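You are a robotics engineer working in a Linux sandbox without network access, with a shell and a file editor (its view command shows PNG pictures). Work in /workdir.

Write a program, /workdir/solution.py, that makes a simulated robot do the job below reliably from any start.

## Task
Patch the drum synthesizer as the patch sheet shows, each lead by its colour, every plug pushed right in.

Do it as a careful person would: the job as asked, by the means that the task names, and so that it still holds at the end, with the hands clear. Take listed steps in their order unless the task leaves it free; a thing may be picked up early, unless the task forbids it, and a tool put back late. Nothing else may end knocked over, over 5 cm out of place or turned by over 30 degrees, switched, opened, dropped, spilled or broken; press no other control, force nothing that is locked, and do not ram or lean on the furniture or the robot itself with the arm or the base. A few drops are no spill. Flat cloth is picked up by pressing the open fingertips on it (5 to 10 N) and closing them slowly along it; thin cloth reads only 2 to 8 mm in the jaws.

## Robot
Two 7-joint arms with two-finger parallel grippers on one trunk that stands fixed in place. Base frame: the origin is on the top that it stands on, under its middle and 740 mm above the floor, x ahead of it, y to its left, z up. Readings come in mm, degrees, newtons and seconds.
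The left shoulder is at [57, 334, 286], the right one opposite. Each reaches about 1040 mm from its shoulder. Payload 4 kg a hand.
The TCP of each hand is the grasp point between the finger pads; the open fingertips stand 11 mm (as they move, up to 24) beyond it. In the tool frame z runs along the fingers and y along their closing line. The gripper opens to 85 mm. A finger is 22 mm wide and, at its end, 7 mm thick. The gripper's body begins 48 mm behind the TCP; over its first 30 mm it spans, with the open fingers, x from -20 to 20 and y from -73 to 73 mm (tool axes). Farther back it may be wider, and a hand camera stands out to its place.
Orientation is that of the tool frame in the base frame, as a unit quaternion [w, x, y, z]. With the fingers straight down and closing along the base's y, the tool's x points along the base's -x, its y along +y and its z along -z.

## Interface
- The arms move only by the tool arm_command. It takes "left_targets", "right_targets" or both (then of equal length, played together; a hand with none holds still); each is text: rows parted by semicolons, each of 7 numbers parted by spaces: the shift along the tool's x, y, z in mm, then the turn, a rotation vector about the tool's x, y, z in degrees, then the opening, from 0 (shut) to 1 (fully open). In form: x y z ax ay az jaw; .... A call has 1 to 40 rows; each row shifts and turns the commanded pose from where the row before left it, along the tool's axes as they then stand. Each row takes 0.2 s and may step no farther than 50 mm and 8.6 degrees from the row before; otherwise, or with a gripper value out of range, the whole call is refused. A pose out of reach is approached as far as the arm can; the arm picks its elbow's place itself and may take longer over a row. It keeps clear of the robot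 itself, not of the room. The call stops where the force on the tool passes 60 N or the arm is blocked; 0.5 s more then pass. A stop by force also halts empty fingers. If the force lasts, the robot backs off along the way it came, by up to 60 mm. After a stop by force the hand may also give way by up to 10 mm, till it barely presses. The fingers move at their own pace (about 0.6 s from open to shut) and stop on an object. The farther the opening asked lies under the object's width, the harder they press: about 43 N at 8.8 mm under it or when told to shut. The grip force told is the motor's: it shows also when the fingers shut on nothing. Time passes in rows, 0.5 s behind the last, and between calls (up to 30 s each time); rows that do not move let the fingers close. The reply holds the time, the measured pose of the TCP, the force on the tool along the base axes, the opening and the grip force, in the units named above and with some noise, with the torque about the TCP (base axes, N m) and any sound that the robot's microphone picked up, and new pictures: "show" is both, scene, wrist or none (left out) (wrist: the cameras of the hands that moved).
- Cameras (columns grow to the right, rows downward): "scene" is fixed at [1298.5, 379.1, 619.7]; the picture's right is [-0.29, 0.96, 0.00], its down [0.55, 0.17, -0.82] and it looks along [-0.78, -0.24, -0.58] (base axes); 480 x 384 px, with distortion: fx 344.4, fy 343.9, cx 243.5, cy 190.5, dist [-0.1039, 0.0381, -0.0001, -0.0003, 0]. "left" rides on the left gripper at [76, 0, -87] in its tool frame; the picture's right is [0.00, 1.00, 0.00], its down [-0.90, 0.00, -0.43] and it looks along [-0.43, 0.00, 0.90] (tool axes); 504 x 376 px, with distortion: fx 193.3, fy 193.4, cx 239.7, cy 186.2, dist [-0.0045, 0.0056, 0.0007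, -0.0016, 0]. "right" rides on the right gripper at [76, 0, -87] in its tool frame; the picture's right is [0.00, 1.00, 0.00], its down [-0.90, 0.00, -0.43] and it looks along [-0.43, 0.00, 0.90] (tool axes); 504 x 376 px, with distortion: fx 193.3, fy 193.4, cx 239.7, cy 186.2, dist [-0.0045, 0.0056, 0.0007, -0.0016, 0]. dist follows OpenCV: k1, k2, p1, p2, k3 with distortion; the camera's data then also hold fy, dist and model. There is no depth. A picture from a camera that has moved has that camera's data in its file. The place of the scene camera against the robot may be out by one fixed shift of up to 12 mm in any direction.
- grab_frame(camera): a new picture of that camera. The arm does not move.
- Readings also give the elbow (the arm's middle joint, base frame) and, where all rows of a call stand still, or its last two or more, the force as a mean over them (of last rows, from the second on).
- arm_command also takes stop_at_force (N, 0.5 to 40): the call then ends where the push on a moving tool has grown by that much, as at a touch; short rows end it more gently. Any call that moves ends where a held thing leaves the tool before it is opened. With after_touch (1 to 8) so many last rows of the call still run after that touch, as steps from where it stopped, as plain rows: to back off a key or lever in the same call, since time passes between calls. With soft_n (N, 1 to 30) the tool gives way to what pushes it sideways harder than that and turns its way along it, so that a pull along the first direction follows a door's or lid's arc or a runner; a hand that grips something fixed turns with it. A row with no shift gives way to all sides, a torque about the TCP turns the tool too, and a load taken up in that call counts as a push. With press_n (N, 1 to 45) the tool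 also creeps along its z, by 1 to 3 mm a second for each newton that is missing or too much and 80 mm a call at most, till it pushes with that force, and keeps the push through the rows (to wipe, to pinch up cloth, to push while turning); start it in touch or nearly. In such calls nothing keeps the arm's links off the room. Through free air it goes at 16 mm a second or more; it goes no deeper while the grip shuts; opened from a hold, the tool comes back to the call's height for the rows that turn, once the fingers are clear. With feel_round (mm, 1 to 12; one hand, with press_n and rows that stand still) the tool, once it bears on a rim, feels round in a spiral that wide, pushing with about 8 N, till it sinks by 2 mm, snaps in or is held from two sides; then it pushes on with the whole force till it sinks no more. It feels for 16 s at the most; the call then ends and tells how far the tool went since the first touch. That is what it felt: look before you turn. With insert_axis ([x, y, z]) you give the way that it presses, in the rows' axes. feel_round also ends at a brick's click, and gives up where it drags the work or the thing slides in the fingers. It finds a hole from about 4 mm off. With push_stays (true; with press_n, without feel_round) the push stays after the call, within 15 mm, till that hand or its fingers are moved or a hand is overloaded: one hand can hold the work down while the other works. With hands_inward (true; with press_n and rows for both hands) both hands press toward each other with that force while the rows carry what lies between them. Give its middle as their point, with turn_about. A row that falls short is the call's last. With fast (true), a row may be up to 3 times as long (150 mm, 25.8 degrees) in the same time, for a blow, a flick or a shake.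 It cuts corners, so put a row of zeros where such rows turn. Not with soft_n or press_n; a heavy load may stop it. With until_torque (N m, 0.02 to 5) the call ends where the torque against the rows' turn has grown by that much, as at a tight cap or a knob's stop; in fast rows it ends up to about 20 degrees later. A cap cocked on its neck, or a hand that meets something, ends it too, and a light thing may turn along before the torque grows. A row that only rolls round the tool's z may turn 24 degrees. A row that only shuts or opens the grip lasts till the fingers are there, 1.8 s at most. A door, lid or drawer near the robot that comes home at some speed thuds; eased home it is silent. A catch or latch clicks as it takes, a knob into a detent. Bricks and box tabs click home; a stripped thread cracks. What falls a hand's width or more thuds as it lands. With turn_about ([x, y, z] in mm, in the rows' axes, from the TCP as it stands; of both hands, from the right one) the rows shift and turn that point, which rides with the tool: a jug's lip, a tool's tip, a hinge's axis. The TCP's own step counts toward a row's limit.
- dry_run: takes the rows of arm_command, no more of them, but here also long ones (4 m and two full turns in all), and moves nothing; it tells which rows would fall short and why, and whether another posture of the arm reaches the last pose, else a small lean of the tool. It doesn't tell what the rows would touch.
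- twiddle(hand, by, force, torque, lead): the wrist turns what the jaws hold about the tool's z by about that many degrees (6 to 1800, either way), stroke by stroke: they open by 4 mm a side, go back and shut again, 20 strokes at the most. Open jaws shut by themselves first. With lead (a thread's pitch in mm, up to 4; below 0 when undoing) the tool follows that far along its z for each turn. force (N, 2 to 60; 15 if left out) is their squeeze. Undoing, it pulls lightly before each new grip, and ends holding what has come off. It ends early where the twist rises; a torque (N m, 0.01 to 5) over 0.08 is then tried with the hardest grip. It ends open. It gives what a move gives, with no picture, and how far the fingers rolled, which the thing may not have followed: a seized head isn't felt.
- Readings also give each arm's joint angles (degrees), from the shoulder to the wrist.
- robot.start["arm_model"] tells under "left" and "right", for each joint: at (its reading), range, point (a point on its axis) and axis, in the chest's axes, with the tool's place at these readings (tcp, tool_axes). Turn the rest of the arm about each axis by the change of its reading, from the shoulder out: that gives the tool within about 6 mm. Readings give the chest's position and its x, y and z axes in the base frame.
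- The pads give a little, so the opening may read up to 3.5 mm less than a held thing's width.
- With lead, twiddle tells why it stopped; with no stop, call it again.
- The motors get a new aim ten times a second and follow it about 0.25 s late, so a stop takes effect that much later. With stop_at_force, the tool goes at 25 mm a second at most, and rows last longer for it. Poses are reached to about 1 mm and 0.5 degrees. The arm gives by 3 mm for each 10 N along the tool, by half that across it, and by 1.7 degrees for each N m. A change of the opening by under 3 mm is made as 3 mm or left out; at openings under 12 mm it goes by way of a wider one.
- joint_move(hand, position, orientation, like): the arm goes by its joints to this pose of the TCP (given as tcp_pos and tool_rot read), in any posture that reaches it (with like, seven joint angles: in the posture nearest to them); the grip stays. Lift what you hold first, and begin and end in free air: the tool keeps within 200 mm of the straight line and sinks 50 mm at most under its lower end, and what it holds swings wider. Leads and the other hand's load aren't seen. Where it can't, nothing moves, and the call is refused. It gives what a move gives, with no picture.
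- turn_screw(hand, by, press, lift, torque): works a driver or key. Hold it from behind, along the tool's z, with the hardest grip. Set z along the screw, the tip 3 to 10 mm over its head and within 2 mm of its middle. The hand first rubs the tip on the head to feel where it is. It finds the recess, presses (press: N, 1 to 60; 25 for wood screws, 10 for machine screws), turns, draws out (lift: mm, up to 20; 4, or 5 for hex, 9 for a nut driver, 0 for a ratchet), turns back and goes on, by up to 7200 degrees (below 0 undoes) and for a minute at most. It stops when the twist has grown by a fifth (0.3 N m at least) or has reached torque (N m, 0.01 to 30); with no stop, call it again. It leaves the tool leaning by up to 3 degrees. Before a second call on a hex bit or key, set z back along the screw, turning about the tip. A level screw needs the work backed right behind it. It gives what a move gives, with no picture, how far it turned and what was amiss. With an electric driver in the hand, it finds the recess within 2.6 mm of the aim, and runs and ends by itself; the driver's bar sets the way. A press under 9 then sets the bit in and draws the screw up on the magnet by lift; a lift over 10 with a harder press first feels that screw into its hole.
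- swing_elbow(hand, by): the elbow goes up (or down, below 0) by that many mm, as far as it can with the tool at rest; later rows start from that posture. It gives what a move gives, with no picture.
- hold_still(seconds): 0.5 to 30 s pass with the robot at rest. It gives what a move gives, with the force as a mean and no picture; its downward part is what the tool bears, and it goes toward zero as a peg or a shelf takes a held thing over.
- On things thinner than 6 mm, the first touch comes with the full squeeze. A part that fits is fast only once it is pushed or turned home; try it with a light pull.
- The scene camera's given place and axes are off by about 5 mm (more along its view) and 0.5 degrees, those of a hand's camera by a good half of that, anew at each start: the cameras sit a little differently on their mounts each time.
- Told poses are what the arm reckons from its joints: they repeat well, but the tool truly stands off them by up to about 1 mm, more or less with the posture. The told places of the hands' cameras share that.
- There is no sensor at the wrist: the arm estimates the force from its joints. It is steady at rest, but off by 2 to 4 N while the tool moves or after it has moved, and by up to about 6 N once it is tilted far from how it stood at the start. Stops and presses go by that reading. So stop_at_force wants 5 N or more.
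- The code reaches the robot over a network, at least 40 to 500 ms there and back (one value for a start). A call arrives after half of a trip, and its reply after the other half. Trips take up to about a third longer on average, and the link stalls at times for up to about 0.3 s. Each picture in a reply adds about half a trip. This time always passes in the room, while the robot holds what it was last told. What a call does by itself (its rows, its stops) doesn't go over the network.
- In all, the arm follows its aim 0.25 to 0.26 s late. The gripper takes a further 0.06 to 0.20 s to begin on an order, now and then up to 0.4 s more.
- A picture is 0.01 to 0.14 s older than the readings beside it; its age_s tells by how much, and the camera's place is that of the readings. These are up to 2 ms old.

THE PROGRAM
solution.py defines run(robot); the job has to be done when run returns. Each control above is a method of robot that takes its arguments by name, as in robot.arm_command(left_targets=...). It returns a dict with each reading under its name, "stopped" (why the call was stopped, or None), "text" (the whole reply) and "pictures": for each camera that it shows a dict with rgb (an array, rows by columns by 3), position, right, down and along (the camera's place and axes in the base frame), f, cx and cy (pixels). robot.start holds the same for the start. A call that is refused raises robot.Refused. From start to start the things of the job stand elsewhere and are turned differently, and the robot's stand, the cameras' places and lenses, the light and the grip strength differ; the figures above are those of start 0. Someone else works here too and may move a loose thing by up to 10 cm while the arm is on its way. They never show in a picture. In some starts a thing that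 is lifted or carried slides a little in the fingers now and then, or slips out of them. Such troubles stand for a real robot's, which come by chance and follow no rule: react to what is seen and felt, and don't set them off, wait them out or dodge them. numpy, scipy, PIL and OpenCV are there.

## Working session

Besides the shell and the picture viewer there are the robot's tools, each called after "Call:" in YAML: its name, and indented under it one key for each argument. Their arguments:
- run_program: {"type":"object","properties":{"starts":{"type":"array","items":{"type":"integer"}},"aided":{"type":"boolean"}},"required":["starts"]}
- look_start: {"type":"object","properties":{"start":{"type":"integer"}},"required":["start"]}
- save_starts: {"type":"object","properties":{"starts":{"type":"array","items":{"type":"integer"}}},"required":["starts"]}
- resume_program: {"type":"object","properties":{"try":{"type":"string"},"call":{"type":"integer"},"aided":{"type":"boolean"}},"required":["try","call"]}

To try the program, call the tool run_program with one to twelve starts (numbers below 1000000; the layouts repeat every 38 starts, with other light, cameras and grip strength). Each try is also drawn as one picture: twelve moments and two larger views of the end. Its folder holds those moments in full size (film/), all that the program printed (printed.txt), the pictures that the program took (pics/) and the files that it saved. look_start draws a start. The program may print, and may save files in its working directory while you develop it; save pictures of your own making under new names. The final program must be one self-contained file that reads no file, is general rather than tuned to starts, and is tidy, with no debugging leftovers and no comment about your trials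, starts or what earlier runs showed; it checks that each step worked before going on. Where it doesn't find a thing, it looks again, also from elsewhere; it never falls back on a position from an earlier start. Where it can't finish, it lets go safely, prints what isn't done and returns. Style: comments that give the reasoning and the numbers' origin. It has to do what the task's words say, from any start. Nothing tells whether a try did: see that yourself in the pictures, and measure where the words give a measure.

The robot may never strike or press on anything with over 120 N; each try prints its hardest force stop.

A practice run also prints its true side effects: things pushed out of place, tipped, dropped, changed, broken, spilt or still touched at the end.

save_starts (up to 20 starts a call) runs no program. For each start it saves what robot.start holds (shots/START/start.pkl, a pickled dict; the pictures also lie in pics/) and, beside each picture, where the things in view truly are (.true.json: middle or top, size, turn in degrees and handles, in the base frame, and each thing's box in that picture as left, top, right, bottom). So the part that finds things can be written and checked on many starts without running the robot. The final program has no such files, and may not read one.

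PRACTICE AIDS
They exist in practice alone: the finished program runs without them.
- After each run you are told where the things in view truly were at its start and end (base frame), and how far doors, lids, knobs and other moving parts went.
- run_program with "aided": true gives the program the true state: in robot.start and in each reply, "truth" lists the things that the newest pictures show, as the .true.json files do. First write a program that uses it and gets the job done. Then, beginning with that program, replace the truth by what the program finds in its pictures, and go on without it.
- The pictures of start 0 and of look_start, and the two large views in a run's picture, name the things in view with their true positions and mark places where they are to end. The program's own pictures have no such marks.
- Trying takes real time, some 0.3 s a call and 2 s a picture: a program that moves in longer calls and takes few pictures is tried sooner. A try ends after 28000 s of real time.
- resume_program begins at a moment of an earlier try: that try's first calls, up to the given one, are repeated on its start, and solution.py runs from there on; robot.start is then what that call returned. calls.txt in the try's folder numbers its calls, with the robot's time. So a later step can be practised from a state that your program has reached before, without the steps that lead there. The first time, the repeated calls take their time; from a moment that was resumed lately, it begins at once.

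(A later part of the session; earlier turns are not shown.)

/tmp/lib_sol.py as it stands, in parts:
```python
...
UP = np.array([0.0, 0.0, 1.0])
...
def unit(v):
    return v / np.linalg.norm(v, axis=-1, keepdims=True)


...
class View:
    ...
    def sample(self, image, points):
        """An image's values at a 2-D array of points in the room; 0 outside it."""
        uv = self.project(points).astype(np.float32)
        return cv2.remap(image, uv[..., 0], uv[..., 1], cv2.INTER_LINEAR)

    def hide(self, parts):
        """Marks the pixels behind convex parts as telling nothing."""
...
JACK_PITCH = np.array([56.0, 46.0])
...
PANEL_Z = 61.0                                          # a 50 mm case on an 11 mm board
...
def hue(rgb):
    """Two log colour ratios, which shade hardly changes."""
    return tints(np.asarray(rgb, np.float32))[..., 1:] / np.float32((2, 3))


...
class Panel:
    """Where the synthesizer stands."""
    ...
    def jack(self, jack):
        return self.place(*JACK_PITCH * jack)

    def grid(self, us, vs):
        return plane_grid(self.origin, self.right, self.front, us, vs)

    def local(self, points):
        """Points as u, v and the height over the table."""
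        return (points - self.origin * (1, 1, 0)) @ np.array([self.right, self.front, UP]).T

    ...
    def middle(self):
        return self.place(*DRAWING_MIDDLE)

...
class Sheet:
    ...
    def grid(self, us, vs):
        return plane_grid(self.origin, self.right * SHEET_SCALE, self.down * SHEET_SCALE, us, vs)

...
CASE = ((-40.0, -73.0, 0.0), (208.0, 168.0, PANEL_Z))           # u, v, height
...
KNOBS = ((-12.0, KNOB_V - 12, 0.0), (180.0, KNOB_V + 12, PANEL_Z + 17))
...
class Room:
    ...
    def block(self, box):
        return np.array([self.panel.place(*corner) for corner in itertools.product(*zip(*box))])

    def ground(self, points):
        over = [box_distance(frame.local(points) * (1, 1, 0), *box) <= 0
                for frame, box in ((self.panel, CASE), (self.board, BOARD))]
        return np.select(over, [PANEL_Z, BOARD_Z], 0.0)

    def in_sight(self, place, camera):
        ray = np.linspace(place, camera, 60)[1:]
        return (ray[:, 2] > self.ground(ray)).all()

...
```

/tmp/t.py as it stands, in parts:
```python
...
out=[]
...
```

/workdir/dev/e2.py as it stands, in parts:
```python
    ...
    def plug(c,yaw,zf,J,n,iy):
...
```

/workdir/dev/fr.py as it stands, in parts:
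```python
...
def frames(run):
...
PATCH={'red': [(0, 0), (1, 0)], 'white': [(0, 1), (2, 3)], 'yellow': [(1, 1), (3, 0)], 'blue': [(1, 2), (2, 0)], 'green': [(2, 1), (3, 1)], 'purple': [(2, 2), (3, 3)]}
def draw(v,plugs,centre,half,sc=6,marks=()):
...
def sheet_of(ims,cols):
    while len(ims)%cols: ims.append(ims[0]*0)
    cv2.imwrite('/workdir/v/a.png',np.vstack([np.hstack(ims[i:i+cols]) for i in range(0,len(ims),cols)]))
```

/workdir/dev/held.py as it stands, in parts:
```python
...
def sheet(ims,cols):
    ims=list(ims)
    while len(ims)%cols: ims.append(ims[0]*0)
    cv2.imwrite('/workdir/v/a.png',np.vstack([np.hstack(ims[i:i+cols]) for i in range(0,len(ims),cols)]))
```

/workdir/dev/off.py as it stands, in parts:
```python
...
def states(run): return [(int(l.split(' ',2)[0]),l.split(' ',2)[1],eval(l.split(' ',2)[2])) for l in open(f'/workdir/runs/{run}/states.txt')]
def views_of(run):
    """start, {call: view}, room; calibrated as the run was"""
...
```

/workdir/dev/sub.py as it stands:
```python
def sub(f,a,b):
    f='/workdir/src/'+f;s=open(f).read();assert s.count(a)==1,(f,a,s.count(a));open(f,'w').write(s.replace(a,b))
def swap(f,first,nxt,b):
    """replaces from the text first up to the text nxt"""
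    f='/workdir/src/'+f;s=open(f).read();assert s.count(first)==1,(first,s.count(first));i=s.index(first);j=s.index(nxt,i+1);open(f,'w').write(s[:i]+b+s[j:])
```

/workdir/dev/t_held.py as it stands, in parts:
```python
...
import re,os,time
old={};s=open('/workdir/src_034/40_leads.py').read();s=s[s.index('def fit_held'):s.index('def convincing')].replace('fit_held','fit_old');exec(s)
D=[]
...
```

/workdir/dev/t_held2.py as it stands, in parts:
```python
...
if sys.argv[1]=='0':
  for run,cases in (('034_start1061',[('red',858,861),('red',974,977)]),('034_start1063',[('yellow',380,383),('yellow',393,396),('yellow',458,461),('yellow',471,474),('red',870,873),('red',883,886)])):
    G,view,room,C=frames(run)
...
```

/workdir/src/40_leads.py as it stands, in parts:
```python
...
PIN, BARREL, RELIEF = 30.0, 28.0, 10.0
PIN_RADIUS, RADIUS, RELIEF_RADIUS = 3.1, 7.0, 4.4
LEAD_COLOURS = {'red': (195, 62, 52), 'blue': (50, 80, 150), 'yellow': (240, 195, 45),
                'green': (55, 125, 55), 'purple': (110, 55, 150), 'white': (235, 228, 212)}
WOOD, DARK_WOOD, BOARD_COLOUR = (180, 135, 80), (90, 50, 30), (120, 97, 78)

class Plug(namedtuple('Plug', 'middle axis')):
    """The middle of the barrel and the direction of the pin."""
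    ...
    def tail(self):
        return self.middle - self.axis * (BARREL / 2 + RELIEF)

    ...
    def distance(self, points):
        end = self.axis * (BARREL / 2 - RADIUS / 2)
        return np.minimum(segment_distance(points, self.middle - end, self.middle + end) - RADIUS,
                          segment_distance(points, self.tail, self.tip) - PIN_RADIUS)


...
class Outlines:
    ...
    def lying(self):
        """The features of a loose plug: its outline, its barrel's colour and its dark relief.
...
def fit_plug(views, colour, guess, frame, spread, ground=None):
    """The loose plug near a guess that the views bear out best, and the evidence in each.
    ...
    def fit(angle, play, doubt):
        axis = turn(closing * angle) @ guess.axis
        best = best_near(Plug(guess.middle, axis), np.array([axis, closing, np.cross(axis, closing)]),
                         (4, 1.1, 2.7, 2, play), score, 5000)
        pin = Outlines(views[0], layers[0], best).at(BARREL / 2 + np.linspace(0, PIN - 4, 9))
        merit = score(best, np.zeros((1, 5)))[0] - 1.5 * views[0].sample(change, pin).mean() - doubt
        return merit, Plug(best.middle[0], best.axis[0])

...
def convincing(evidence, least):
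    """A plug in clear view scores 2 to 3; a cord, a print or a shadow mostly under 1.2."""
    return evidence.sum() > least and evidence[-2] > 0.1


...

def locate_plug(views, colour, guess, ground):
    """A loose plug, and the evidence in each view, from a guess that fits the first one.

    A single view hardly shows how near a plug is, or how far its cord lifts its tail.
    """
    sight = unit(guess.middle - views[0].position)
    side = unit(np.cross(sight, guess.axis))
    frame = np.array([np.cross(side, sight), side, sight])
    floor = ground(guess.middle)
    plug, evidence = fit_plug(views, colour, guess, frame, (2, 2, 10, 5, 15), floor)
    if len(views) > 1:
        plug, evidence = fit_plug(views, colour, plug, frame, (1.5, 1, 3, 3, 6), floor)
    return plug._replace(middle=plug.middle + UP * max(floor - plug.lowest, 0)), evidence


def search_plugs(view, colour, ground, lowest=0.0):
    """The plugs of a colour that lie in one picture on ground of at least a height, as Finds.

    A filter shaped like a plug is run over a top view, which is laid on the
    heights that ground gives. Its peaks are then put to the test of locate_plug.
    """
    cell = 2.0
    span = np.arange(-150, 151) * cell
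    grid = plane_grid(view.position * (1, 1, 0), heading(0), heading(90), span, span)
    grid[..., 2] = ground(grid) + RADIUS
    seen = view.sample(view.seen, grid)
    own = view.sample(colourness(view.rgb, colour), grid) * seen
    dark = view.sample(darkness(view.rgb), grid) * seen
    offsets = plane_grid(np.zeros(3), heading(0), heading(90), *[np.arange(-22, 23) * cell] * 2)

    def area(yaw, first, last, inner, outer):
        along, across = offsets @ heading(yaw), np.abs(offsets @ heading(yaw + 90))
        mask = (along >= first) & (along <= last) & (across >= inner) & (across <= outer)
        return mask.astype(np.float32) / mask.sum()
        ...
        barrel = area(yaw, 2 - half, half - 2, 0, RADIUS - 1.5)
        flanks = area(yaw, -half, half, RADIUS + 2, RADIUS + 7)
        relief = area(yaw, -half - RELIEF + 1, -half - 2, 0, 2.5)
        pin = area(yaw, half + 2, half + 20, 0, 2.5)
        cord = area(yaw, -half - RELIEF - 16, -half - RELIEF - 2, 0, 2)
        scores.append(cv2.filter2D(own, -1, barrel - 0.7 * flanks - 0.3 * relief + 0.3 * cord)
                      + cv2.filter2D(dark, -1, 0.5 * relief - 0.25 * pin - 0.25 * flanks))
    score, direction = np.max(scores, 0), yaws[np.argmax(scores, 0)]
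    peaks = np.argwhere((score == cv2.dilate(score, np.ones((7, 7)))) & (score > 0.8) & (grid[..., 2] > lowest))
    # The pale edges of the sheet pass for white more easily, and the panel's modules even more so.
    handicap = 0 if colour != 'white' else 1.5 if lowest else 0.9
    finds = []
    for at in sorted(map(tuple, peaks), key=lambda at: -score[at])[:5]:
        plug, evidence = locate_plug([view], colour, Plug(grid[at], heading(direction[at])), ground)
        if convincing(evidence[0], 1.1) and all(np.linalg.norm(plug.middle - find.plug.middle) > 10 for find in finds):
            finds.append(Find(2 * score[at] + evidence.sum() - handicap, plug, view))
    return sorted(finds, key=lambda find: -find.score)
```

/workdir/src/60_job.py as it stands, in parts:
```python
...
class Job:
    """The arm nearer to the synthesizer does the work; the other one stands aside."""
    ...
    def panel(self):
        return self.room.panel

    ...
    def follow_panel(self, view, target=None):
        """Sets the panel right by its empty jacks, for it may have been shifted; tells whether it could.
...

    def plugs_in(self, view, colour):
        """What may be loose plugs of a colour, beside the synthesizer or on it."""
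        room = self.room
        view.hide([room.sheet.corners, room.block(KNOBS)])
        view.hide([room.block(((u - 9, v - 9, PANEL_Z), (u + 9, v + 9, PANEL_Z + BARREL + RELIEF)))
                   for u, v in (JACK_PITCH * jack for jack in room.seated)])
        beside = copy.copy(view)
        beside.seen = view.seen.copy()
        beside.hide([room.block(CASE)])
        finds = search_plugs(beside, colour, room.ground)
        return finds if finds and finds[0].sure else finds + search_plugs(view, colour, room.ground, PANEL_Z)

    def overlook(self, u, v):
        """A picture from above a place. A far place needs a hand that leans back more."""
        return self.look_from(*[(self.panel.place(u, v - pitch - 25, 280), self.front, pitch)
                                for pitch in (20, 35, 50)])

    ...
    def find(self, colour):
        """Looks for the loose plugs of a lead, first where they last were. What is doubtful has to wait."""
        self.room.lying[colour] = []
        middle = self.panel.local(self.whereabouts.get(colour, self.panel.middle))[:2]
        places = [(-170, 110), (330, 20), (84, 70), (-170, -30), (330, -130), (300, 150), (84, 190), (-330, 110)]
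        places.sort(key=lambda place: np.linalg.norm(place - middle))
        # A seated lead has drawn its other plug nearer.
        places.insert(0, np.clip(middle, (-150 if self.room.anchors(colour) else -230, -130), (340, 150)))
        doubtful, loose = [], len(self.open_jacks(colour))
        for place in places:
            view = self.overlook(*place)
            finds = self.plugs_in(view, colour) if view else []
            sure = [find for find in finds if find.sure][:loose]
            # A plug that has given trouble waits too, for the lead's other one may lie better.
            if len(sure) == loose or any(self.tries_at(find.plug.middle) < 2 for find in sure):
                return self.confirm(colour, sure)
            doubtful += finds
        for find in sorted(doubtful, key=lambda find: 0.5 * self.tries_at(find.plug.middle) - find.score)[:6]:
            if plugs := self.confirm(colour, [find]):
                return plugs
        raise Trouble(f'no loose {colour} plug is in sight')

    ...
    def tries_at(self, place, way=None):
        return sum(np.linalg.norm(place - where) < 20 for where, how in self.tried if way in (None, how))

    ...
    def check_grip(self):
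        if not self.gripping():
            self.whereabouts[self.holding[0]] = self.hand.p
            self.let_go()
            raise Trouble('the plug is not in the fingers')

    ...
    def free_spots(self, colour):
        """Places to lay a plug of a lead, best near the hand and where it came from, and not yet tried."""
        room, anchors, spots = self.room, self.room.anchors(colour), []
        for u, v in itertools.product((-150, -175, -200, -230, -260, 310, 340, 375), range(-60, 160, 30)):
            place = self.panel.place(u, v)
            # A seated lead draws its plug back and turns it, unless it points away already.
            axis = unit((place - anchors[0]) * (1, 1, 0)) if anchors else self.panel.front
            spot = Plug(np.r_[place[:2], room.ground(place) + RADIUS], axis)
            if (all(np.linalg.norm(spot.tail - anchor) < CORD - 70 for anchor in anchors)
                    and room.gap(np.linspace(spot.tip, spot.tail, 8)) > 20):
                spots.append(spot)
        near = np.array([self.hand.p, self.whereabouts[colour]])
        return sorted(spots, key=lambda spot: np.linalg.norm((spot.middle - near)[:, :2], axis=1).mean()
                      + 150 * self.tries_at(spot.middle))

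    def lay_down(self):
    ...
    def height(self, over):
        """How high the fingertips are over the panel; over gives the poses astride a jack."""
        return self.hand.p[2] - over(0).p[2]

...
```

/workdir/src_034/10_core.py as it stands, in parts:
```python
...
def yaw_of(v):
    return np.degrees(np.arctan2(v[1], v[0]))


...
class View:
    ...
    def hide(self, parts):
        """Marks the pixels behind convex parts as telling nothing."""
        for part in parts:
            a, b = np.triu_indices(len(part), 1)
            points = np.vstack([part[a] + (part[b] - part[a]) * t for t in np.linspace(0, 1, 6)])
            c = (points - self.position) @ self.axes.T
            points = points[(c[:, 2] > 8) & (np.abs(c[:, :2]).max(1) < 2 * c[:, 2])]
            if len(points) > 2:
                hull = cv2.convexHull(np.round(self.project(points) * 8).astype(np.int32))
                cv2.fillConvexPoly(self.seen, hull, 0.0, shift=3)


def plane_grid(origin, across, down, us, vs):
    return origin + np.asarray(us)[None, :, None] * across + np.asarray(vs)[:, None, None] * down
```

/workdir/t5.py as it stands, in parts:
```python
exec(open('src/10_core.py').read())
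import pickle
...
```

View /workdir/v/a.png

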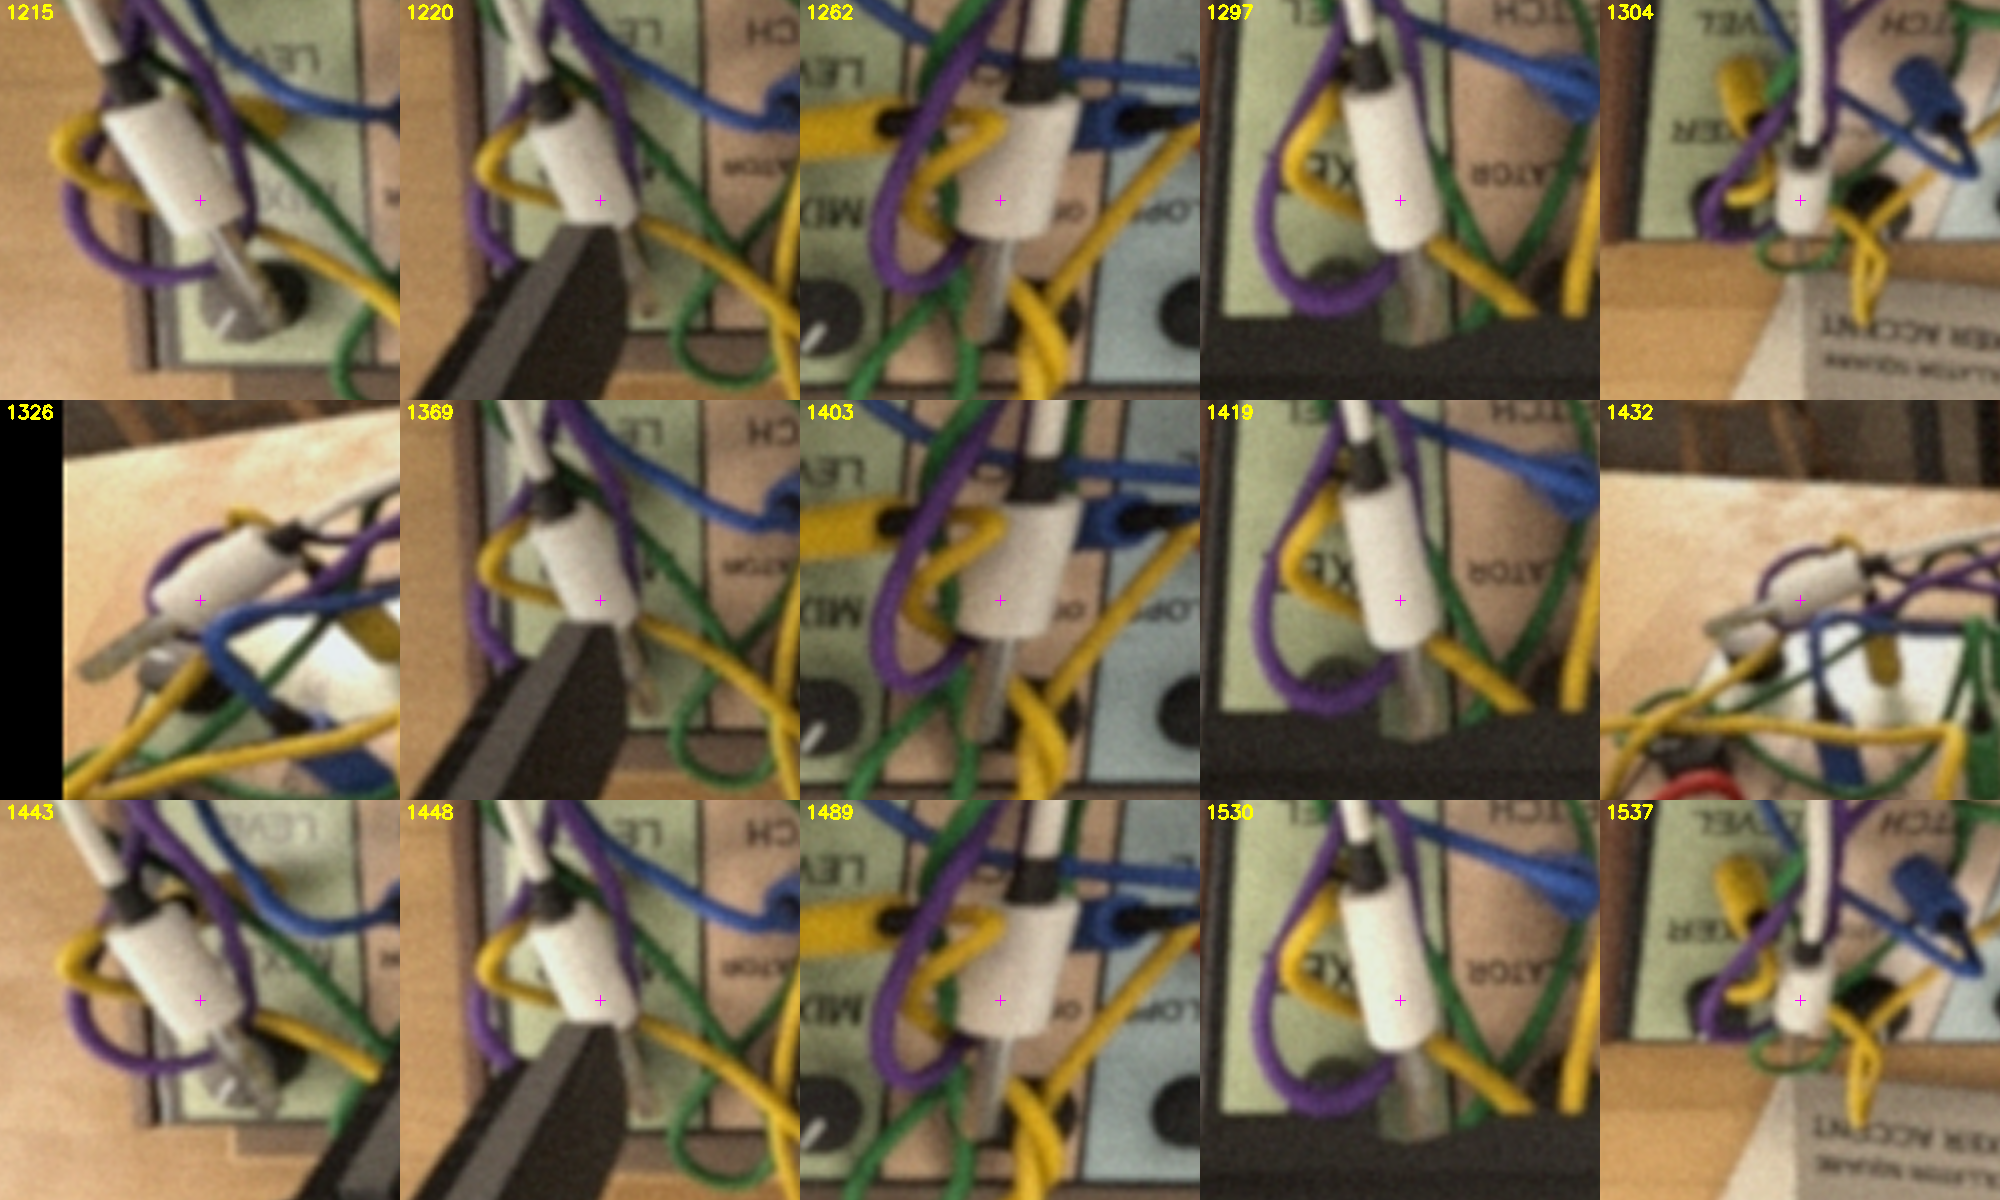

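```bash
cd /workdir/dev; cat > t_perch.py <<'E'
from fr import *
G,view,room,C=frames('034_start1063')
T=np.array([559,225,103.])+(8,-2,5)
room.seated={j:c for c,J in PATCH.items() for j in J if j!=(0,1)}
j=Job.__new__(Job);j.room=room
j.follow_panel(view(1297));print(room.panel.jack((3,0)))
def rep(tag,F): print('   ',tag,[(round(float(f.score),1),(f.plug.middle-T).round().tolist(),round(float(np.degrees(np.arcsin(-f.plug.axis[2]))))) for f in F])
for i in (1215,1220,1226,1262,1297,1304,1443,1448):
    print(i)
    rep('now',j.plugs_in(view(i),'white'))
    for rise in (0,20,40):
        v=view(i);v.hide([room.sheet.corners]);v.hide([room.block(((u - 9, w - 9, PANEL_Z), (u + 9, w + 9, PANEL_Z + BARREL + RELIEF))) for u, w in (JACK_PITCH * jack for jack in room.seated if room.seated[jack]=='white')])
        rep(rise,search_plugs(v,'white',lambda p:room.ground(p)+rise*(room.ground(p)==PANEL_Z),PANEL_Z))
E
time python t_perch.py
```

```text
[584.  221.8  61. ]
1215
    now [(2.0, [13.0, 18.0, -33.0], 15)]
    0 [(3.4, [18.0, 15.0, -31.0], 18), (2.6, [-117.0, -53.0, -35.0], -22), (2.5, [7.0, -129.0, -36.0], 11), (2.3, [-129.0, -64.0, -40.0], 1)]
    20 [(4.1, [3.0, 2.0, -9.0], 18), (2.5, [-119.0, -61.0, -19.0], 5), (2.4, [-2.0, -126.0, -18.0], -7), (2.0, [3.0, -166.0, -16.0], -15)]
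    40 [(4.3, [-4.0, -3.0, 1.0], 4), (2.3, [-117.0, -68.0, 2.0], 8), (2.2, [-13.0, -123.0, 4.0], -17), (2.2, [-7.0, -161.0, 5.0], -18)]
1220
    now [(2.5, [5.0, 14.0, -36.0], 11), (2.1, [-2.0, -234.0, -40.0], 2)]
    0 [(3.1, [5.0, 9.0, -28.0], 22), (3.0, [42.0, -1.0, -39.0], -4), (2.4, [-92.0, -30.0, -34.0], -27), (2.3, [40.0, -126.0, -38.0], -6)]
    20 [(3.2, [37.0, -9.0, -19.0], 0), (3.2, [0.0, 4.0, -15.0], 12), (2.3, [-112.0, -62.0, -18.0], -7)]
    40 [(2.9, [32.0, -18.0, 1.0], -3), (2.9, [-3.0, -3.0, 1.0], 6), (2.3, [16.0, -127.0, 1.0], 2), (2.3, [-101.0, -64.0, 2.0], 7)]
1226
    now [(2.6, [132.0, -107.0, -38.0], 8), (2.4, [6.0, -234.0, -37.0], 8)]
    0 [(2.6, [-100.0, -101.0, -30.0], 19), (2.3, [-67.0, -57.0, -37.0], -14), (2.2, [-94.0, -85.0, -38.0], -10)]
    20 [(2.6, [-83.0, -106.0, -13.0], 15), (2.2, [-78.0, -95.0, -18.0], -8), (2.1, [123.0, -115.0, -16.0], 10)]
    40 [(2.1, [-73.0, -111.0, 1.0], -5), (2.1, [-62.0, -104.0, 4.0], -16), (1.8, [115.0, -121.0, 3.0], 9)]
1262
    now [(1.9, [-40.0, -28.0, -39.0], -3)]
    0 [(3.6, [-28.0, -33.0, -38.0], 8), (2.6, [23.0, -88.0, -37.0], 10), (2.5, [8.0, -115.0, -38.0], -9), (2.2, [46.0, -149.0, -39.0], -5)]
    20 [(4.3, [-13.0, -14.0, -16.0], 11), (2.2, [-48.0, -30.0, -10.0], 20), (2.1, [53.0, -123.0, -19.0], -6), (2.0, [16.0, -90.0, -19.0], 5)]
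    40 [(4.1, [-1.0, 1.0, 1.0], 4), (2.4, [40.0, -50.0, 2.0], -8)]
1297
    now [(2.2, [-5.0, -1.0, -39.0], 3), (2.0, [60.0, -19.0, -35.0], 12)]
    0 [(3.2, [-4.0, 2.0, -39.0], -5), (2.7, [-15.0, -142.0, -32.0], 17), (2.5, [110.0, -118.0, -35.0], -24), (2.3, [32.0, -132.0, -36.0], -18), (2.1, [59.0, -18.0, -36.0], 11)]
    20 [(3.5, [-2.0, -1.0, -14.0], 14), (2.4, [-13.0, -134.0, -19.0], 3), (2.2, [22.0, -133.0, -15.0], 12), (2.0, [54.0, -17.0, -19.0], 6)]
    40 [(3.5, [-2.0, -2.0, 1.0], 3), (2.3, [-10.0, -121.0, 2.0], -10), (2.1, [21.0, -123.0, 0.0], -1)]
1304
    now [(2.0, [-48.0, -142.0, -39.0], -5)]
    0 [(3.9, [-33.0, 9.0, -37.0], 10), (3.5, [-45.0, -60.0, -39.0], -6), (2.5, [-16.0, -174.0, -38.0], -6), (2.4, [-4.0, -14.0, -39.0], 2)]
    20 [(4.0, [-12.0, 2.0, -12.0], 17), (2.9, [-22.0, -61.0, -20.0], 1), (2.8, [-59.0, -25.0, -18.0], -6), (2.2, [-62.0, -101.0, -19.0], -1)]
    40 [(3.4, [6.0, -4.0, 10.0], 20), (2.8, [-8.0, -61.0, 2.0], -5), (2.8, [-38.0, -29.0, 1.0], -6), (2.0, [-38.0, -94.0, 3.0], -14)]
1443
    now [(2.6, [131.0, 40.0, -101.0], -1), (2.0, [9.0, 26.0, -36.0], 12)]
    0 [(3.2, [16.0, 29.0, -39.0], 5), (2.6, [-116.0, -56.0, -34.0], -27), (2.3, [-74.0, -52.0, -39.0], 6), (2.3, [-150.0, -94.0, -31.0], 19), (2.1, [4.0, -126.0, -38.0], 9)]
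    20 [(3.7, [3.0, 7.0, -14.0], 13), (2.5, [-115.0, -66.0, -19.0], 4), (2.3, [-71.0, -59.0, -19.0], 2), (2.0, [-2.0, -126.0, -19.0], 0)]
    40 [(4.0, [-4.0, -4.0, 1.0], 6), (2.5, [-110.0, -77.0, 2.0], 6), (2.2, [-69.0, -66.0, 1.0], 2), (2.1, [-15.0, -126.0, 5.0], 13)]
1448
    now [(2.4, [5.0, 15.0, -37.0], 10), (1.9, [-2.0, -234.0, -39.0], -1)]
    0 [(3.2, [42.0, -6.0, -39.0], -3), (2.8, [4.0, 10.0, -34.0], 14), (2.5, [-92.0, -30.0, -35.0], -26), (2.3, [39.0, -125.0, -38.0], -7)]
    20 [(3.3, [37.0, -12.0, -19.0], -4), (3.2, [0.0, 4.0, -15.0], 12), (2.3, [32.0, -124.0, -20.0], -1), (2.2, [-111.0, -63.0, -18.0], -10), (2.1, [60.0, -50.0, -18.0], 2)]
    40 [(3.3, [31.0, -17.0, 1.0], 3), (2.9, [-2.0, -2.0, 0.0], 1), (2.2, [85.0, -108.0, 3.0], -12), (2.2, [-102.0, -64.0, 1.0], 5)]
real	0m37.800s
user	0m37.652s
sys	0m0.332s
```

```bash
cd /workdir/dev; python - <<'E'
from sub import *
sub('40_leads.py','''    A single view hardly shows how near a plug is, or how far its cord lifts its tail.
    """
''','''    A single view hardly shows how near a plug is, or how far its cord lifts its tail.
    One that does not rest on the ground may be at any height, so several are tried.
    """
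''')
sub('40_leads.py','''    plug, evidence = fit_plug(views, colour, guess, frame, (2, 2, 10, 5, 15), floor)
''','''    shifts = (-20, 0, 20) if len(views) > 1 and guess.lowest > floor + PERCH / 3 else (0,)
    plug, evidence = max((fit_plug(views, colour, guess._replace(middle=guess.middle + sight * shift),
                                   frame, (2, 2, 10, 5, 15), floor) for shift in shifts), key=lambda fit: fit[1].sum())
''')
sub('40_leads.py','''def search_plugs(view, colour, ground, lowest=0.0):
    """The plugs of a colour that lie in one picture on ground of at least a height, as Finds.
''','''def search_plugs(view, colour, ground, lowest=0.0, perch=0.0):
    """The plugs of a colour in one picture, as Finds, that lie about perch above ground of at least a height.
''')
sub('40_leads.py','''    grid[..., 2] = ground(grid) + RADIUS
''','''    wanted = ground(grid) >= lowest
    grid[..., 2] = ground(grid) + perch + RADIUS
''')
sub('40_leads.py',"& (grid[..., 2] > lowest))","& wanted)")
sub('40_leads.py','''WOOD, DARK_WOOD''','''PERCH = 30.0        # a plug that falls on the cords over the panel comes to rest about so high
WOOD, DARK_WOOD''') if False else None
s=open('/workdir/src/40_leads.py').read()
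s=s.replace("PIN_RADIUS, RADIUS, RELIEF_RADIUS = 3.1, 7.0, 4.4\n","PIN_RADIUS, RADIUS, RELIEF_RADIUS = 3.1, 7.0, 4.4\nPERCH = 30.0    # cords hang about so high over the panel, and a plug that slips may come to rest on them\n")
open('/workdir/src/40_leads.py','w').write(s)
swap('60_job.py','    def plugs_in','    def overlook','''    def plugs_in(self, view, colour):
        """What may be loose plugs of a colour: beside the synthesizer, on it, or on the cords over it."""
        room = self.room
        standing = {jack: room.block(((u - 9, v - 9, PANEL_Z), (u + 9, v + 9, PANEL_Z + BARREL + RELIEF)))
                    for jack in room.seated for u, v in [JACK_PITCH * jack]}
        # The higher a plug lies, the less can hide it; but the lead's seated plug must never pass for it.
        over = view.without([room.sheet.corners] + [standing[jack] for jack in self.patch[colour] if jack in standing])
        on = over.without([room.block(KNOBS), *standing.values()])
        finds = search_plugs(on.without([room.block(CASE)]), colour, room.ground)
        for masked, perch in [(on, 0)] + [(over, PERCH)] * bool(standing):
            if not any(find.sure for find in finds):
                finds += search_plugs(masked, colour, room.ground, PANEL_Z, perch)
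        return finds

''')
sub('10_core.py','''                cv2.fillConvexPoly(self.seen, hull, 0.0, shift=3)
''','''                cv2.fillConvexPoly(self.seen, hull, 0.0, shift=3)

    def without(self, parts):
        """A copy in which these parts are hidden too."""
        view = copy.copy(self)
        view.seen = self.seen.copy()
        view.hide(parts)
        return view
''')
sub('60_job.py','''        room.lying[colour] = []
        self.check_grip()
''','''        room.lying[colour] = [other for other in room.lying[colour] if other is not seen]
        self.check_grip()
''')
sub('60_job.py','''        """Places to lay a plug of a lead, best near the hand and where it came from, and not yet tried."""''',
'''        """Places to lay a plug of a lead, best near the hand and where it came from, and not yet tried.
        Beside the lead's other plug it would close a loop, which the next pull could draw into a knot."""''')
sub('60_job.py','''        return sorted(spots, key=lambda spot: np.linalg.norm((spot.middle - near)[:, :2], axis=1).mean()
                      + 150 * self.tries_at(spot.middle))''','''        return sorted(spots, key=lambda spot: np.linalg.norm((spot.middle - near)[:, :2], axis=1).mean()
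                      + 150 * self.tries_at(spot.middle)
                      + 150 * any(plug.distance(spot.middle) < 80 for plug in room.lying[colour]))''')
E
cat > t_perch.py <<'E'
from fr import *
G,view,room,C=frames('034_start1063')
T=np.array([559,225,103.])+(8,-2,5)
room.seated={j:c for c,J in PATCH.items() for j in J if j!=(0,1)}
j=Job.__new__(Job);j.room=room;j.patch=PATCH
j.follow_panel(view(1297))
def s(p): return (p.middle-T).round().tolist(),round(float(yaw_of(p.axis))),round(float(np.degrees(np.arcsin(-p.axis[2]))))
ims=[]
for i,k in ((1215,1262),(1220,1262),(1262,1215),(1297,1215),(1304,1215),(1443,1489),(1448,1432),(1489,1432)):
    F=sorted(j.plugs_in(view(i),'white'),key=lambda f:-f.score)
    print(i,k)
    for f in F[:3]:
        p,e=locate_plug([f.view,view(k)],'white',f.plug,room.ground)
        print('   %.1f'%f.score,s(f.plug),'->',s(p),e.sum(1),convincing(e.mean(0),1.2))
        if f is F[0]: ims+=[draw(v,[(p,(0,255,0))],T,50,4) for v in (f.view,view(k))]
sheet_of(ims,4)
E
time python t_perch.py
```

```text
1215 1262
   4.4 ([-0.0, -1.0, -3.0], 152, 17) -> ([-2.0, -2.0, -1.0], 150, 19) [2.7 2.7] True
   2.5 ([8.0, -128.0, -34.0], 88, 14) -> ([11.0, -128.0, -38.0], 91, 8) [1.5 0.8] False
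   2.5 ([-120.0, -57.0, -36.0], -146, 12) -> ([-121.0, -56.0, -39.0], -141, -3) [1.3 0.4] False
1220 1262
   3.2 ([-0.0, 1.0, -9.0], 153, 11) -> ([-1.0, -2.0, -1.0], 149, 19) [1.9 2.7] True
   3.2 ([37.0, -10.0, -18.0], -26, 0) -> ([35.0, -9.0, -18.0], -21, 11) [1.9 0.7] False
   2.5 ([5.0, 14.0, -36.0], 66, 11) -> ([5.0, 14.0, -35.0], 66, 13) [ 1.3 -0.5] False
1262 1215
   4.5 ([-9.0, -8.0, -9.0], 134, 7) -> ([-2.0, -2.0, -1.0], 150, 19) [2.7 2.7] True
   2.3 ([20.0, -91.0, -19.0], -42, -1) -> ([23.0, -86.0, -14.0], -35, -6) [1.5 1. ] False
   2.3 ([-52.0, -34.0, -16.0], -63, 20) -> ([-40.0, -20.0, -1.0], -75, 29) [1.7 0.7] False
1297 1215
   3.6 ([-2.0, -1.0, -5.0], 148, 4) -> ([-1.0, -2.0, -2.0], 149, 20) [2.  2.8] True
   2.7 ([-15.0, -141.0, -30.0], 151, 19) -> ([-14.0, -139.0, -26.0], 156, 25) [ 1.8 -0.1] False
   2.2 ([-5.0, -1.0, -39.0], 149, 3) -> ([-1.0, -2.0, -2.0], 148, 20) [1.1 2.8] True
1304 1215
   3.8 ([-29.0, 8.0, -33.0], 141, 15) -> ([-29.0, 7.0, -33.0], 141, 15) [2.3 0.3] True
   3.0 ([-65.0, -28.0, -22.0], 103, 32) -> ([-37.0, -32.0, 5.0], 120, 39) [2.2 0.7] True
   2.9 ([-32.0, -60.0, -32.0], -96, 17) -> ([-35.0, -56.0, -29.0], -123, 20) [ 2.1 -0.2] False
1443 1489
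   4.0 ([-0.0, -0.0, -4.0], 153, 14) -> ([-2.0, -2.0, -1.0], 149, 19) [2.6 2.8] True
   2.6 ([131.0, 40.0, -101.0], -10, -1) -> ([131.0, 38.0, -99.0], -18, -9) [ 1.7 -2.4] False
   2.6 ([-75.0, -59.0, -20.0], 19, 36) -> ([-73.0, -51.0, -39.0], -2, -2) [1.3 1.7] True
1448 1432
   3.4 ([36.0, -11.0, -16.0], -27, -2) -> ([38.0, -9.0, -21.0], -27, -2) [2.1 1.6] True
   3.2 ([-1.0, 1.0, -9.0], 156, 4) -> ([-2.0, -3.0, 0.0], 148, 18) [1.9 2.1] True
   2.4 ([5.0, 15.0, -37.0], 69, 10) -> ([6.0, 13.0, -33.0], 72, 15) [1.1 1.2] False
1489 1432
   4.5 ([-9.0, -9.0, -10.0], 136, 8) -> ([-11.0, -12.0, -13.0], 143, 15) [2.7 1.8] True
   2.6 ([-53.0, -36.0, -16.0], -64, 15) -> ([-72.0, -58.0, -39.0], -24, -2) [1.7 0.6] False
   2.3 ([18.0, -86.0, -16.0], -65, 5) -> ([7.0, -105.0, -36.0], -73, 11) [1.3 0.4] False
real	0m41.293s
user	0m40.776s
sys	0m0.396s
```

```bash
cd /workdir/dev; python - <<'E'
from sub import *
swap('40_leads.py','def locate_plug','def search_plugs','''def locate_plug(views, colour, guess, ground):
    """A loose plug, and the evidence in each view, from a guess that fits the first one.

    A single view hardly shows how near a plug is, or how far its cord lifts its tail.
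    Over the panel it may rest on cords, so with two views several heights are tried.
    """
    sight = unit(guess.middle - views[0].position)
    side = unit(np.cross(sight, guess.axis))
    frame = np.array([np.cross(side, sight), side, sight])
    floor, starts = ground(guess.middle), [guess.middle]
    if len(views) > 1 and floor == PANEL_Z:
        heights = floor + RADIUS + np.linspace(0, 2 * PERCH, 5)
        starts = guess.middle + np.outer(heights - guess.middle[2], sight / sight[2])
    plug, evidence = max((fit_plug(views, colour, Plug(start, guess.axis), frame, (2, 2, 10, 5, 15), floor)
                          for start in starts), key=lambda fit: fit[1].sum())
    if len(views) > 1:
        plug, evidence = fit_plug(views, colour, plug, frame, (1.5, 1, 3, 3, 6), floor)
    return plug._replace(middle=plug.middle + UP * max(floor - plug.lowest, 0)), evidence


''')
E
python t_perch.py | grep -A1 -E '^[0-9]' | grep -v '^--'; head -c 900 ../runs/030_start60/states.txt; echo; sed -n 30p ../runs/030_start60/states.txt | head -c 1500
```

```text
1215 1262
   4.4 ([-0.0, -1.0, -3.0], 152, 17) -> ([-2.0, -2.0, -1.0], 150, 19) [2.7 2.7] True
1220 1262
   3.2 ([-0.0, 1.0, -9.0], 153, 11) -> ([-2.0, -2.0, -1.0], 149, 19) [1.9 2.7] True
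1262 1215
   4.5 ([-9.0, -8.0, -9.0], 134, 7) -> ([-2.0, -2.0, -1.0], 150, 19) [2.7 2.7] True
1297 1215
   3.6 ([-2.0, -1.0, -5.0], 148, 4) -> ([-1.0, -2.0, -2.0], 149, 20) [1.9 2.8] True
1304 1215
   3.8 ([-29.0, 8.0, -33.0], 141, 15) -> ([-2.0, -2.0, -1.0], 148, 22) [2.1 2.6] True
1443 1489
   4.0 ([-0.0, -0.0, -4.0], 153, 14) -> ([-2.0, -2.0, -1.0], 149, 19) [2.6 2.8] True
1448 1432
   3.4 ([36.0, -11.0, -16.0], -27, -2) -> ([38.0, -9.0, -21.0], -27, -2) [2.1 1.6] True
1489 1432
   4.5 ([-9.0, -9.0, -10.0], 136, 8) -> ([-1.0, -2.0, -1.0], 148, 18) [2.8 2.1] True
28 blue {'panel': ([499.0369870773679, 123.6288393148445, 61.0], 43.39364918226843), 'board': ([499.0369870773679, 123.6288393148445, 61.0], 43.39364918226843), 'sheet': ([165.40027710661764, 165.95120599189806, 163.60387683940618], 47.917696890589546, 31.445325216018468), 'seated': {}, 'lying': {'red': [([615.4074493018885, 370.5173001217825, 8.188304980171543], [0.7093002442185876, -0.6999784325777552, 0.08320671533861261]), ([612.2616202794611, 429.6108154310376, 7.133482070000778], [0.6966559198383219, -0.7174035659032172, 0.0016287981980745876])], 'white': [([697.6179301807351, 358.02956327517165, 7.21790577846512], [0.7665529478253905, -0.6421326612678404, -0.007888188213103997]), ([688.7514255630881, 416.91065081119626, 7.511360459212069], [0.7633533832945263, -0.64500673485209, 0.03546722724214126])], 'yellow': [([399.67151213838764, -171.1104248389551, 19.182171890344872], [0.68
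```

```bash
cd /workdir/dev; cat > t_fp.py <<'E'
from fr import *
import sys,os
runs=[r for r in sorted(os.listdir('/workdir/runs')) if r.startswith('030') and not r.endswith('64')][int(sys.argv[1])::2]
ims=[]
for run in runs:
    st,V,room=views_of(run);S=states(run);j=Job.__new__(Job);j.room=room;j.patch=S[0][2]['patch'] if 'patch' in S[0][2] else PATCH
    for n,(call,colour,d) in enumerate(S):
        if not d['seated'] or colour not in j.patch: continue
        room.panel=Panel(*d['panel']);room.seated=dict(d['seated'])
        end=S[n+1][0] if n+1<len(S) else 1e9
        c=[i for i in V if call<i<end and V[i].name!='scene'][:1]
        for i in c:
            v=V[i];standing={jack: room.block(((u - 9, w - 9, PANEL_Z), (u + 9, w + 9, PANEL_Z + BARREL + RELIEF))) for jack in room.seated for u, w in [JACK_PITCH * jack]}
            over=v.without([room.sheet.corners]+[standing[k] for k in j.patch[colour] if k in standing])
            F=search_plugs(over,colour,room.ground,PANEL_Z,PERCH)
            if F: print('%.1f'%F[0].score,run,i,colour,room.panel.local(F[0].plug.middle).round(),flush=True)
            else: print('0',run,i,colour)
E
export OMP_NUM_THREADS=1; (python t_fp.py 0 > /tmp/h0.txt & python t_fp.py 1 > /tmp/h1.txt; wait); cat /tmp/h0.txt /tmp/h1.txt | wc -l; cat /tmp/h0.txt /tmp/h1.txt | sort -rn | head -24
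```

```text
157
4.3 030_start62 708 white [ 92. -16.  75.]
4.1 030_start67 763 white [122. -27. 101.]
4.1 030_start62 768 white [103. -20.  85.]
4.0 030_start60 784 white [112. -25.  94.]
3.6 030_start70 624 white [ 91. -17.  73.]
3.6 030_start68 775 white [138.  65. 111.]
3.6 030_start67 733 white [117. -28.  97.]
3.5 030_start65 767 white [ -4. -21.  86.]
3.4 030_start92 646 white [95. 66. 85.]
3.4 030_start70 680 white [ 86. -25.  88.]
3.4 030_start60 728 white [110. -19.  92.]
3.3 030_start92 732 white [116. -22.  96.]
3.2 030_start92 703 white [111. -20.  95.]
3.1 030_start65 831 white [ 86. -52.  98.]
3.1 030_start65 799 white [ 59. -72. 123.]
3.1 030_start65 735 white [ -1. -21.  89.]
3.1 030_start65 719 white [ -7. -17.  80.]
3.1 030_start65 703 white [  6. -24.  96.]
3.0 030_start85 757 white [129.  11.  94.]
3.0 030_start65 751 white [ 85. -51.  96.]
2.9 030_start85 728 white [111.  69.  71.]
2.9 030_start65 815 white [ 96. -79. 138.]
2.9 030_start65 783 white [ 97. -79. 138.]
2.9 030_start61 770 white [ 76. -27.  80.]
```

```bash
cd /workdir/dev; cat /tmp/h0.txt /tmp/h1.txt | sort -rn | grep -v white | head -5; cat > t_fp2.py <<'E'
from fr import *
ims=[]
for run,i in (('030_start62',708),('030_start67',763),('030_start62',768),('030_start60',784),('030_start70',624),('030_start68',775),('030_start65',767),('030_start92',646)):
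    st,V,room=views_of(run);d=[s for s in states(run) if s[0]<i][-1][2];room.panel=Panel(*d['panel']);room.seated=dict(d['seated']);v=V[i]
    standing={jack: room.block(((u - 9, w - 9, PANEL_Z), (u + 9, w + 9, PANEL_Z + BARREL + RELIEF))) for jack in room.seated for u, w in [JACK_PITCH * jack]}
    over=v.without([room.sheet.corners]+[standing[k] for k in PATCH['white'] if k in standing])
    f=search_plugs(over,'white',room.ground,PANEL_Z,PERCH)[0];print(f.score,locate_plug([over],'white',f.plug,room.ground)[1].round(2))
    ims.append(draw(v,[(f.plug,(255,0,255))],f.plug.middle,50,4))
sheet_of(ims,4)
G,view,room,C=frames('034_start1063');np.set_printoptions(precision=2)
for i in (1215,1220,1262,1297,1304,1443):
    f=search_plugs(view(i),'white',room.ground,PANEL_Z,PERCH)[0];print(i,f.score,locate_plug([view(i)],'white',f.plug,room.ground)[1].round(2))
E
sed -i 's/^ims=\[\]/ims=[];np.set_printoptions(precision=2)/' t_fp2.py; python t_fp2.py
```

```text
0 030_start96 81 blue
0 030_start96 567 red
0 030_start96 514 red
0 030_start96 436 purple
0 030_start96 359 purple
4.28928 [[0.29 0.27 0.46 0.38 0.37 0.44 0.39 0.39]]
4.1081634 [[0.28 0.21 0.42 0.21 0.33 0.53 0.3  0.39]]
4.1390233 [[0.33 0.24 0.45 0.36 0.29 0.41 0.37 0.4 ]]
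4.0006485 [[0.38 0.34 0.48 0.   0.31 0.39 0.3  0.39]]
3.5520735 [[0.34 0.15 0.34 0.3  0.33 0.53 0.31 0.4 ]]
3.601894 [[0.32 0.2  0.54 0.4  0.18 0.55 0.34 0.4 ]]
3.4651232 [[0.08 0.24 0.28 0.21 0.13 0.48 0.36 0.33]]
3.4324427 [[0.   0.53 0.   0.45 0.12 0.39 0.31 0.28]]
1215 4.353734 [[0.48 0.5  0.2  0.2  0.23 0.41 0.4  0.37]]
1220 3.1971846 [[0.18 0.44 0.   0.3  0.15 0.18 0.36 0.4 ]]
1262 4.459305 [[0.11 0.44 0.37 0.41 0.38 0.43 0.33 0.4 ]]
1297 3.5983167 [[0.35 0.47 0.   0.38 0.   0.   0.4  0.38]]
1304 3.7685966 [[0.34 0.36 0.16 0.24 0.38 0.06 0.4  0.36]]
1443 3.9927273 [[0.44 0.48 0.19 0.2  0.24 0.34 0.4  0.39]]
```

View /workdir/v/a.png

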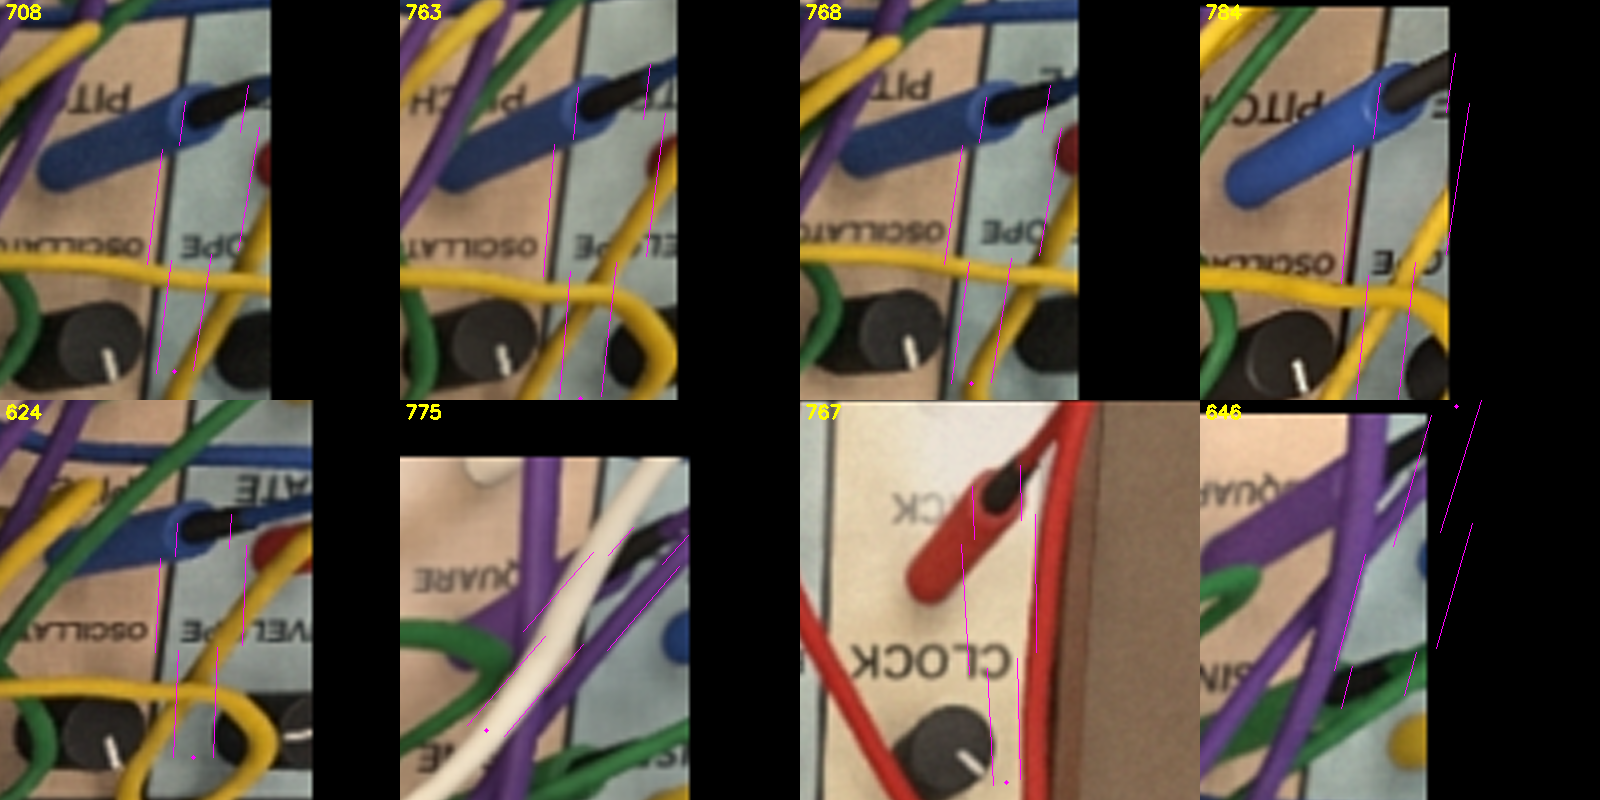

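```bash
cd /workdir/dev; cat > t_hue.py <<'E'
from fr import *
import re,os
np.set_printoptions(precision=2)
for run in [r for r in sorted(os.listdir('/workdir/runs')) if r[:3] in('030','025') and not r.endswith('64') and os.path.exists(f'/workdir/runs/{r}/states.txt') and os.path.exists(f'/workdir/runs/{r}/log.pkl')]:
    try: st,V,room=views_of(run)
    except Exception as e: print(run,e);continue
    d=states(run)[0][2];out=[];mod=[]
    for m,a in d['lying'].get('white',[]):
        p=Plug(np.array(m),np.array(a))
        for i in list(V)[:7]:
            v=V[i]
            if v.name=='scene' or np.linalg.norm(v.position-p.middle)>380: continue
            pts=(p.middle+np.linspace(-8,8,5)[:,None]*p.axis)[None]
            if v.sample(v.seen,pts).min()>0.9 and room.in_sight(p.middle,v.position):
                c=v.sample(v.rgb,pts)[0]
                if c.mean()>130: out.append(hue(c)[:,0].mean())
    for i in list(V)[:6]:
        v=V[i];pts=room.panel.grid([38.,74.],[0.,46,92,138])
        ok=v.sample(v.seen,pts)>0.9
        if ok.any(): mod.append(np.median(hue(v.sample(v.rgb,pts)[ok])[:,0]))
    print(run,np.array(out),' module',np.array(mod))
E
python t_hue.py
```

```text
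025_start47 [0.16 0.17]  module [ 0.    0.01  0.   -0.01  0.  ]
025_start49 [0.19]  module [0.08 0.05 0.07 0.05 0.08]
025_start50 [0.16 0.16]  module [ 0.    0.01  0.   -0.01 -0.  ]
025_start51 [0.19 0.18 0.18]  module [0.08 0.08 0.1  0.08 0.09]
025_start53 [0.15 0.08 0.09]  module [ 0.02  0.02  0.01 -0.    0.02]
025_start54 [0.18 0.18 0.17]  module [ 0.02  0.    0.   -0.02  0.  ]
025_start55 [0.21 0.22]  module [0.1  0.07 0.08 0.04 0.1 ]
025_start56 [0.16 0.16]  module [0.02 0.03 0.04 0.01 0.02]
025_start57 [0.17 0.17]  module [ 0.    0.01 -0.   -0.01  0.  ]
025_start58 [0.11 0.1 ]  module [0.09 0.08 0.1  0.07 0.07]
025_start59 [0.17 0.17 0.17]  module [-0.02 -0.01 -0.02 -0.03  0.  ]
025_start63 [0.15 0.14]  module [ 0.    0.01 -0.01 -0.01  0.01]
030_start60 [0.22 0.2  0.11 0.14]  module [ 0.01 -0.01 -0.01 -0.02  0.  ]
030_start61 [0.15 0.14]  module [-0.01 -0.   -0.02 -0.03  0.  ]
030_start62 [0.17 0.17]  module [ 0.02  0.01  0.   -0.02 -0.  ]
030_start65 [0.17]  module [0.06 0.05 0.05 0.03 0.05]
030_start67 [0.17 0.14]  module [0.06 0.04 0.11 0.04 0.05]
030_start68 [0.14]  module [-0.   -0.   -0.01 -0.02  0.  ]
030_start70 [0.17 0.17]  module [ 0.02  0.01  0.02 -0.    0.01]
030_start71 [0.11 0.13]  module [0.09 0.08 0.08 0.08 0.09]
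030_start85 [0.1  0.14]  module [0.02 0.02 0.02 0.02 0.02]
030_start92 [0.16 0.16 0.15]  module [-0.02 -0.02 -0.03 -0.05 -0.03]
030_start96 [0.16 0.16]  module [ 0.01  0.02  0.   -0.01  0.01]
```

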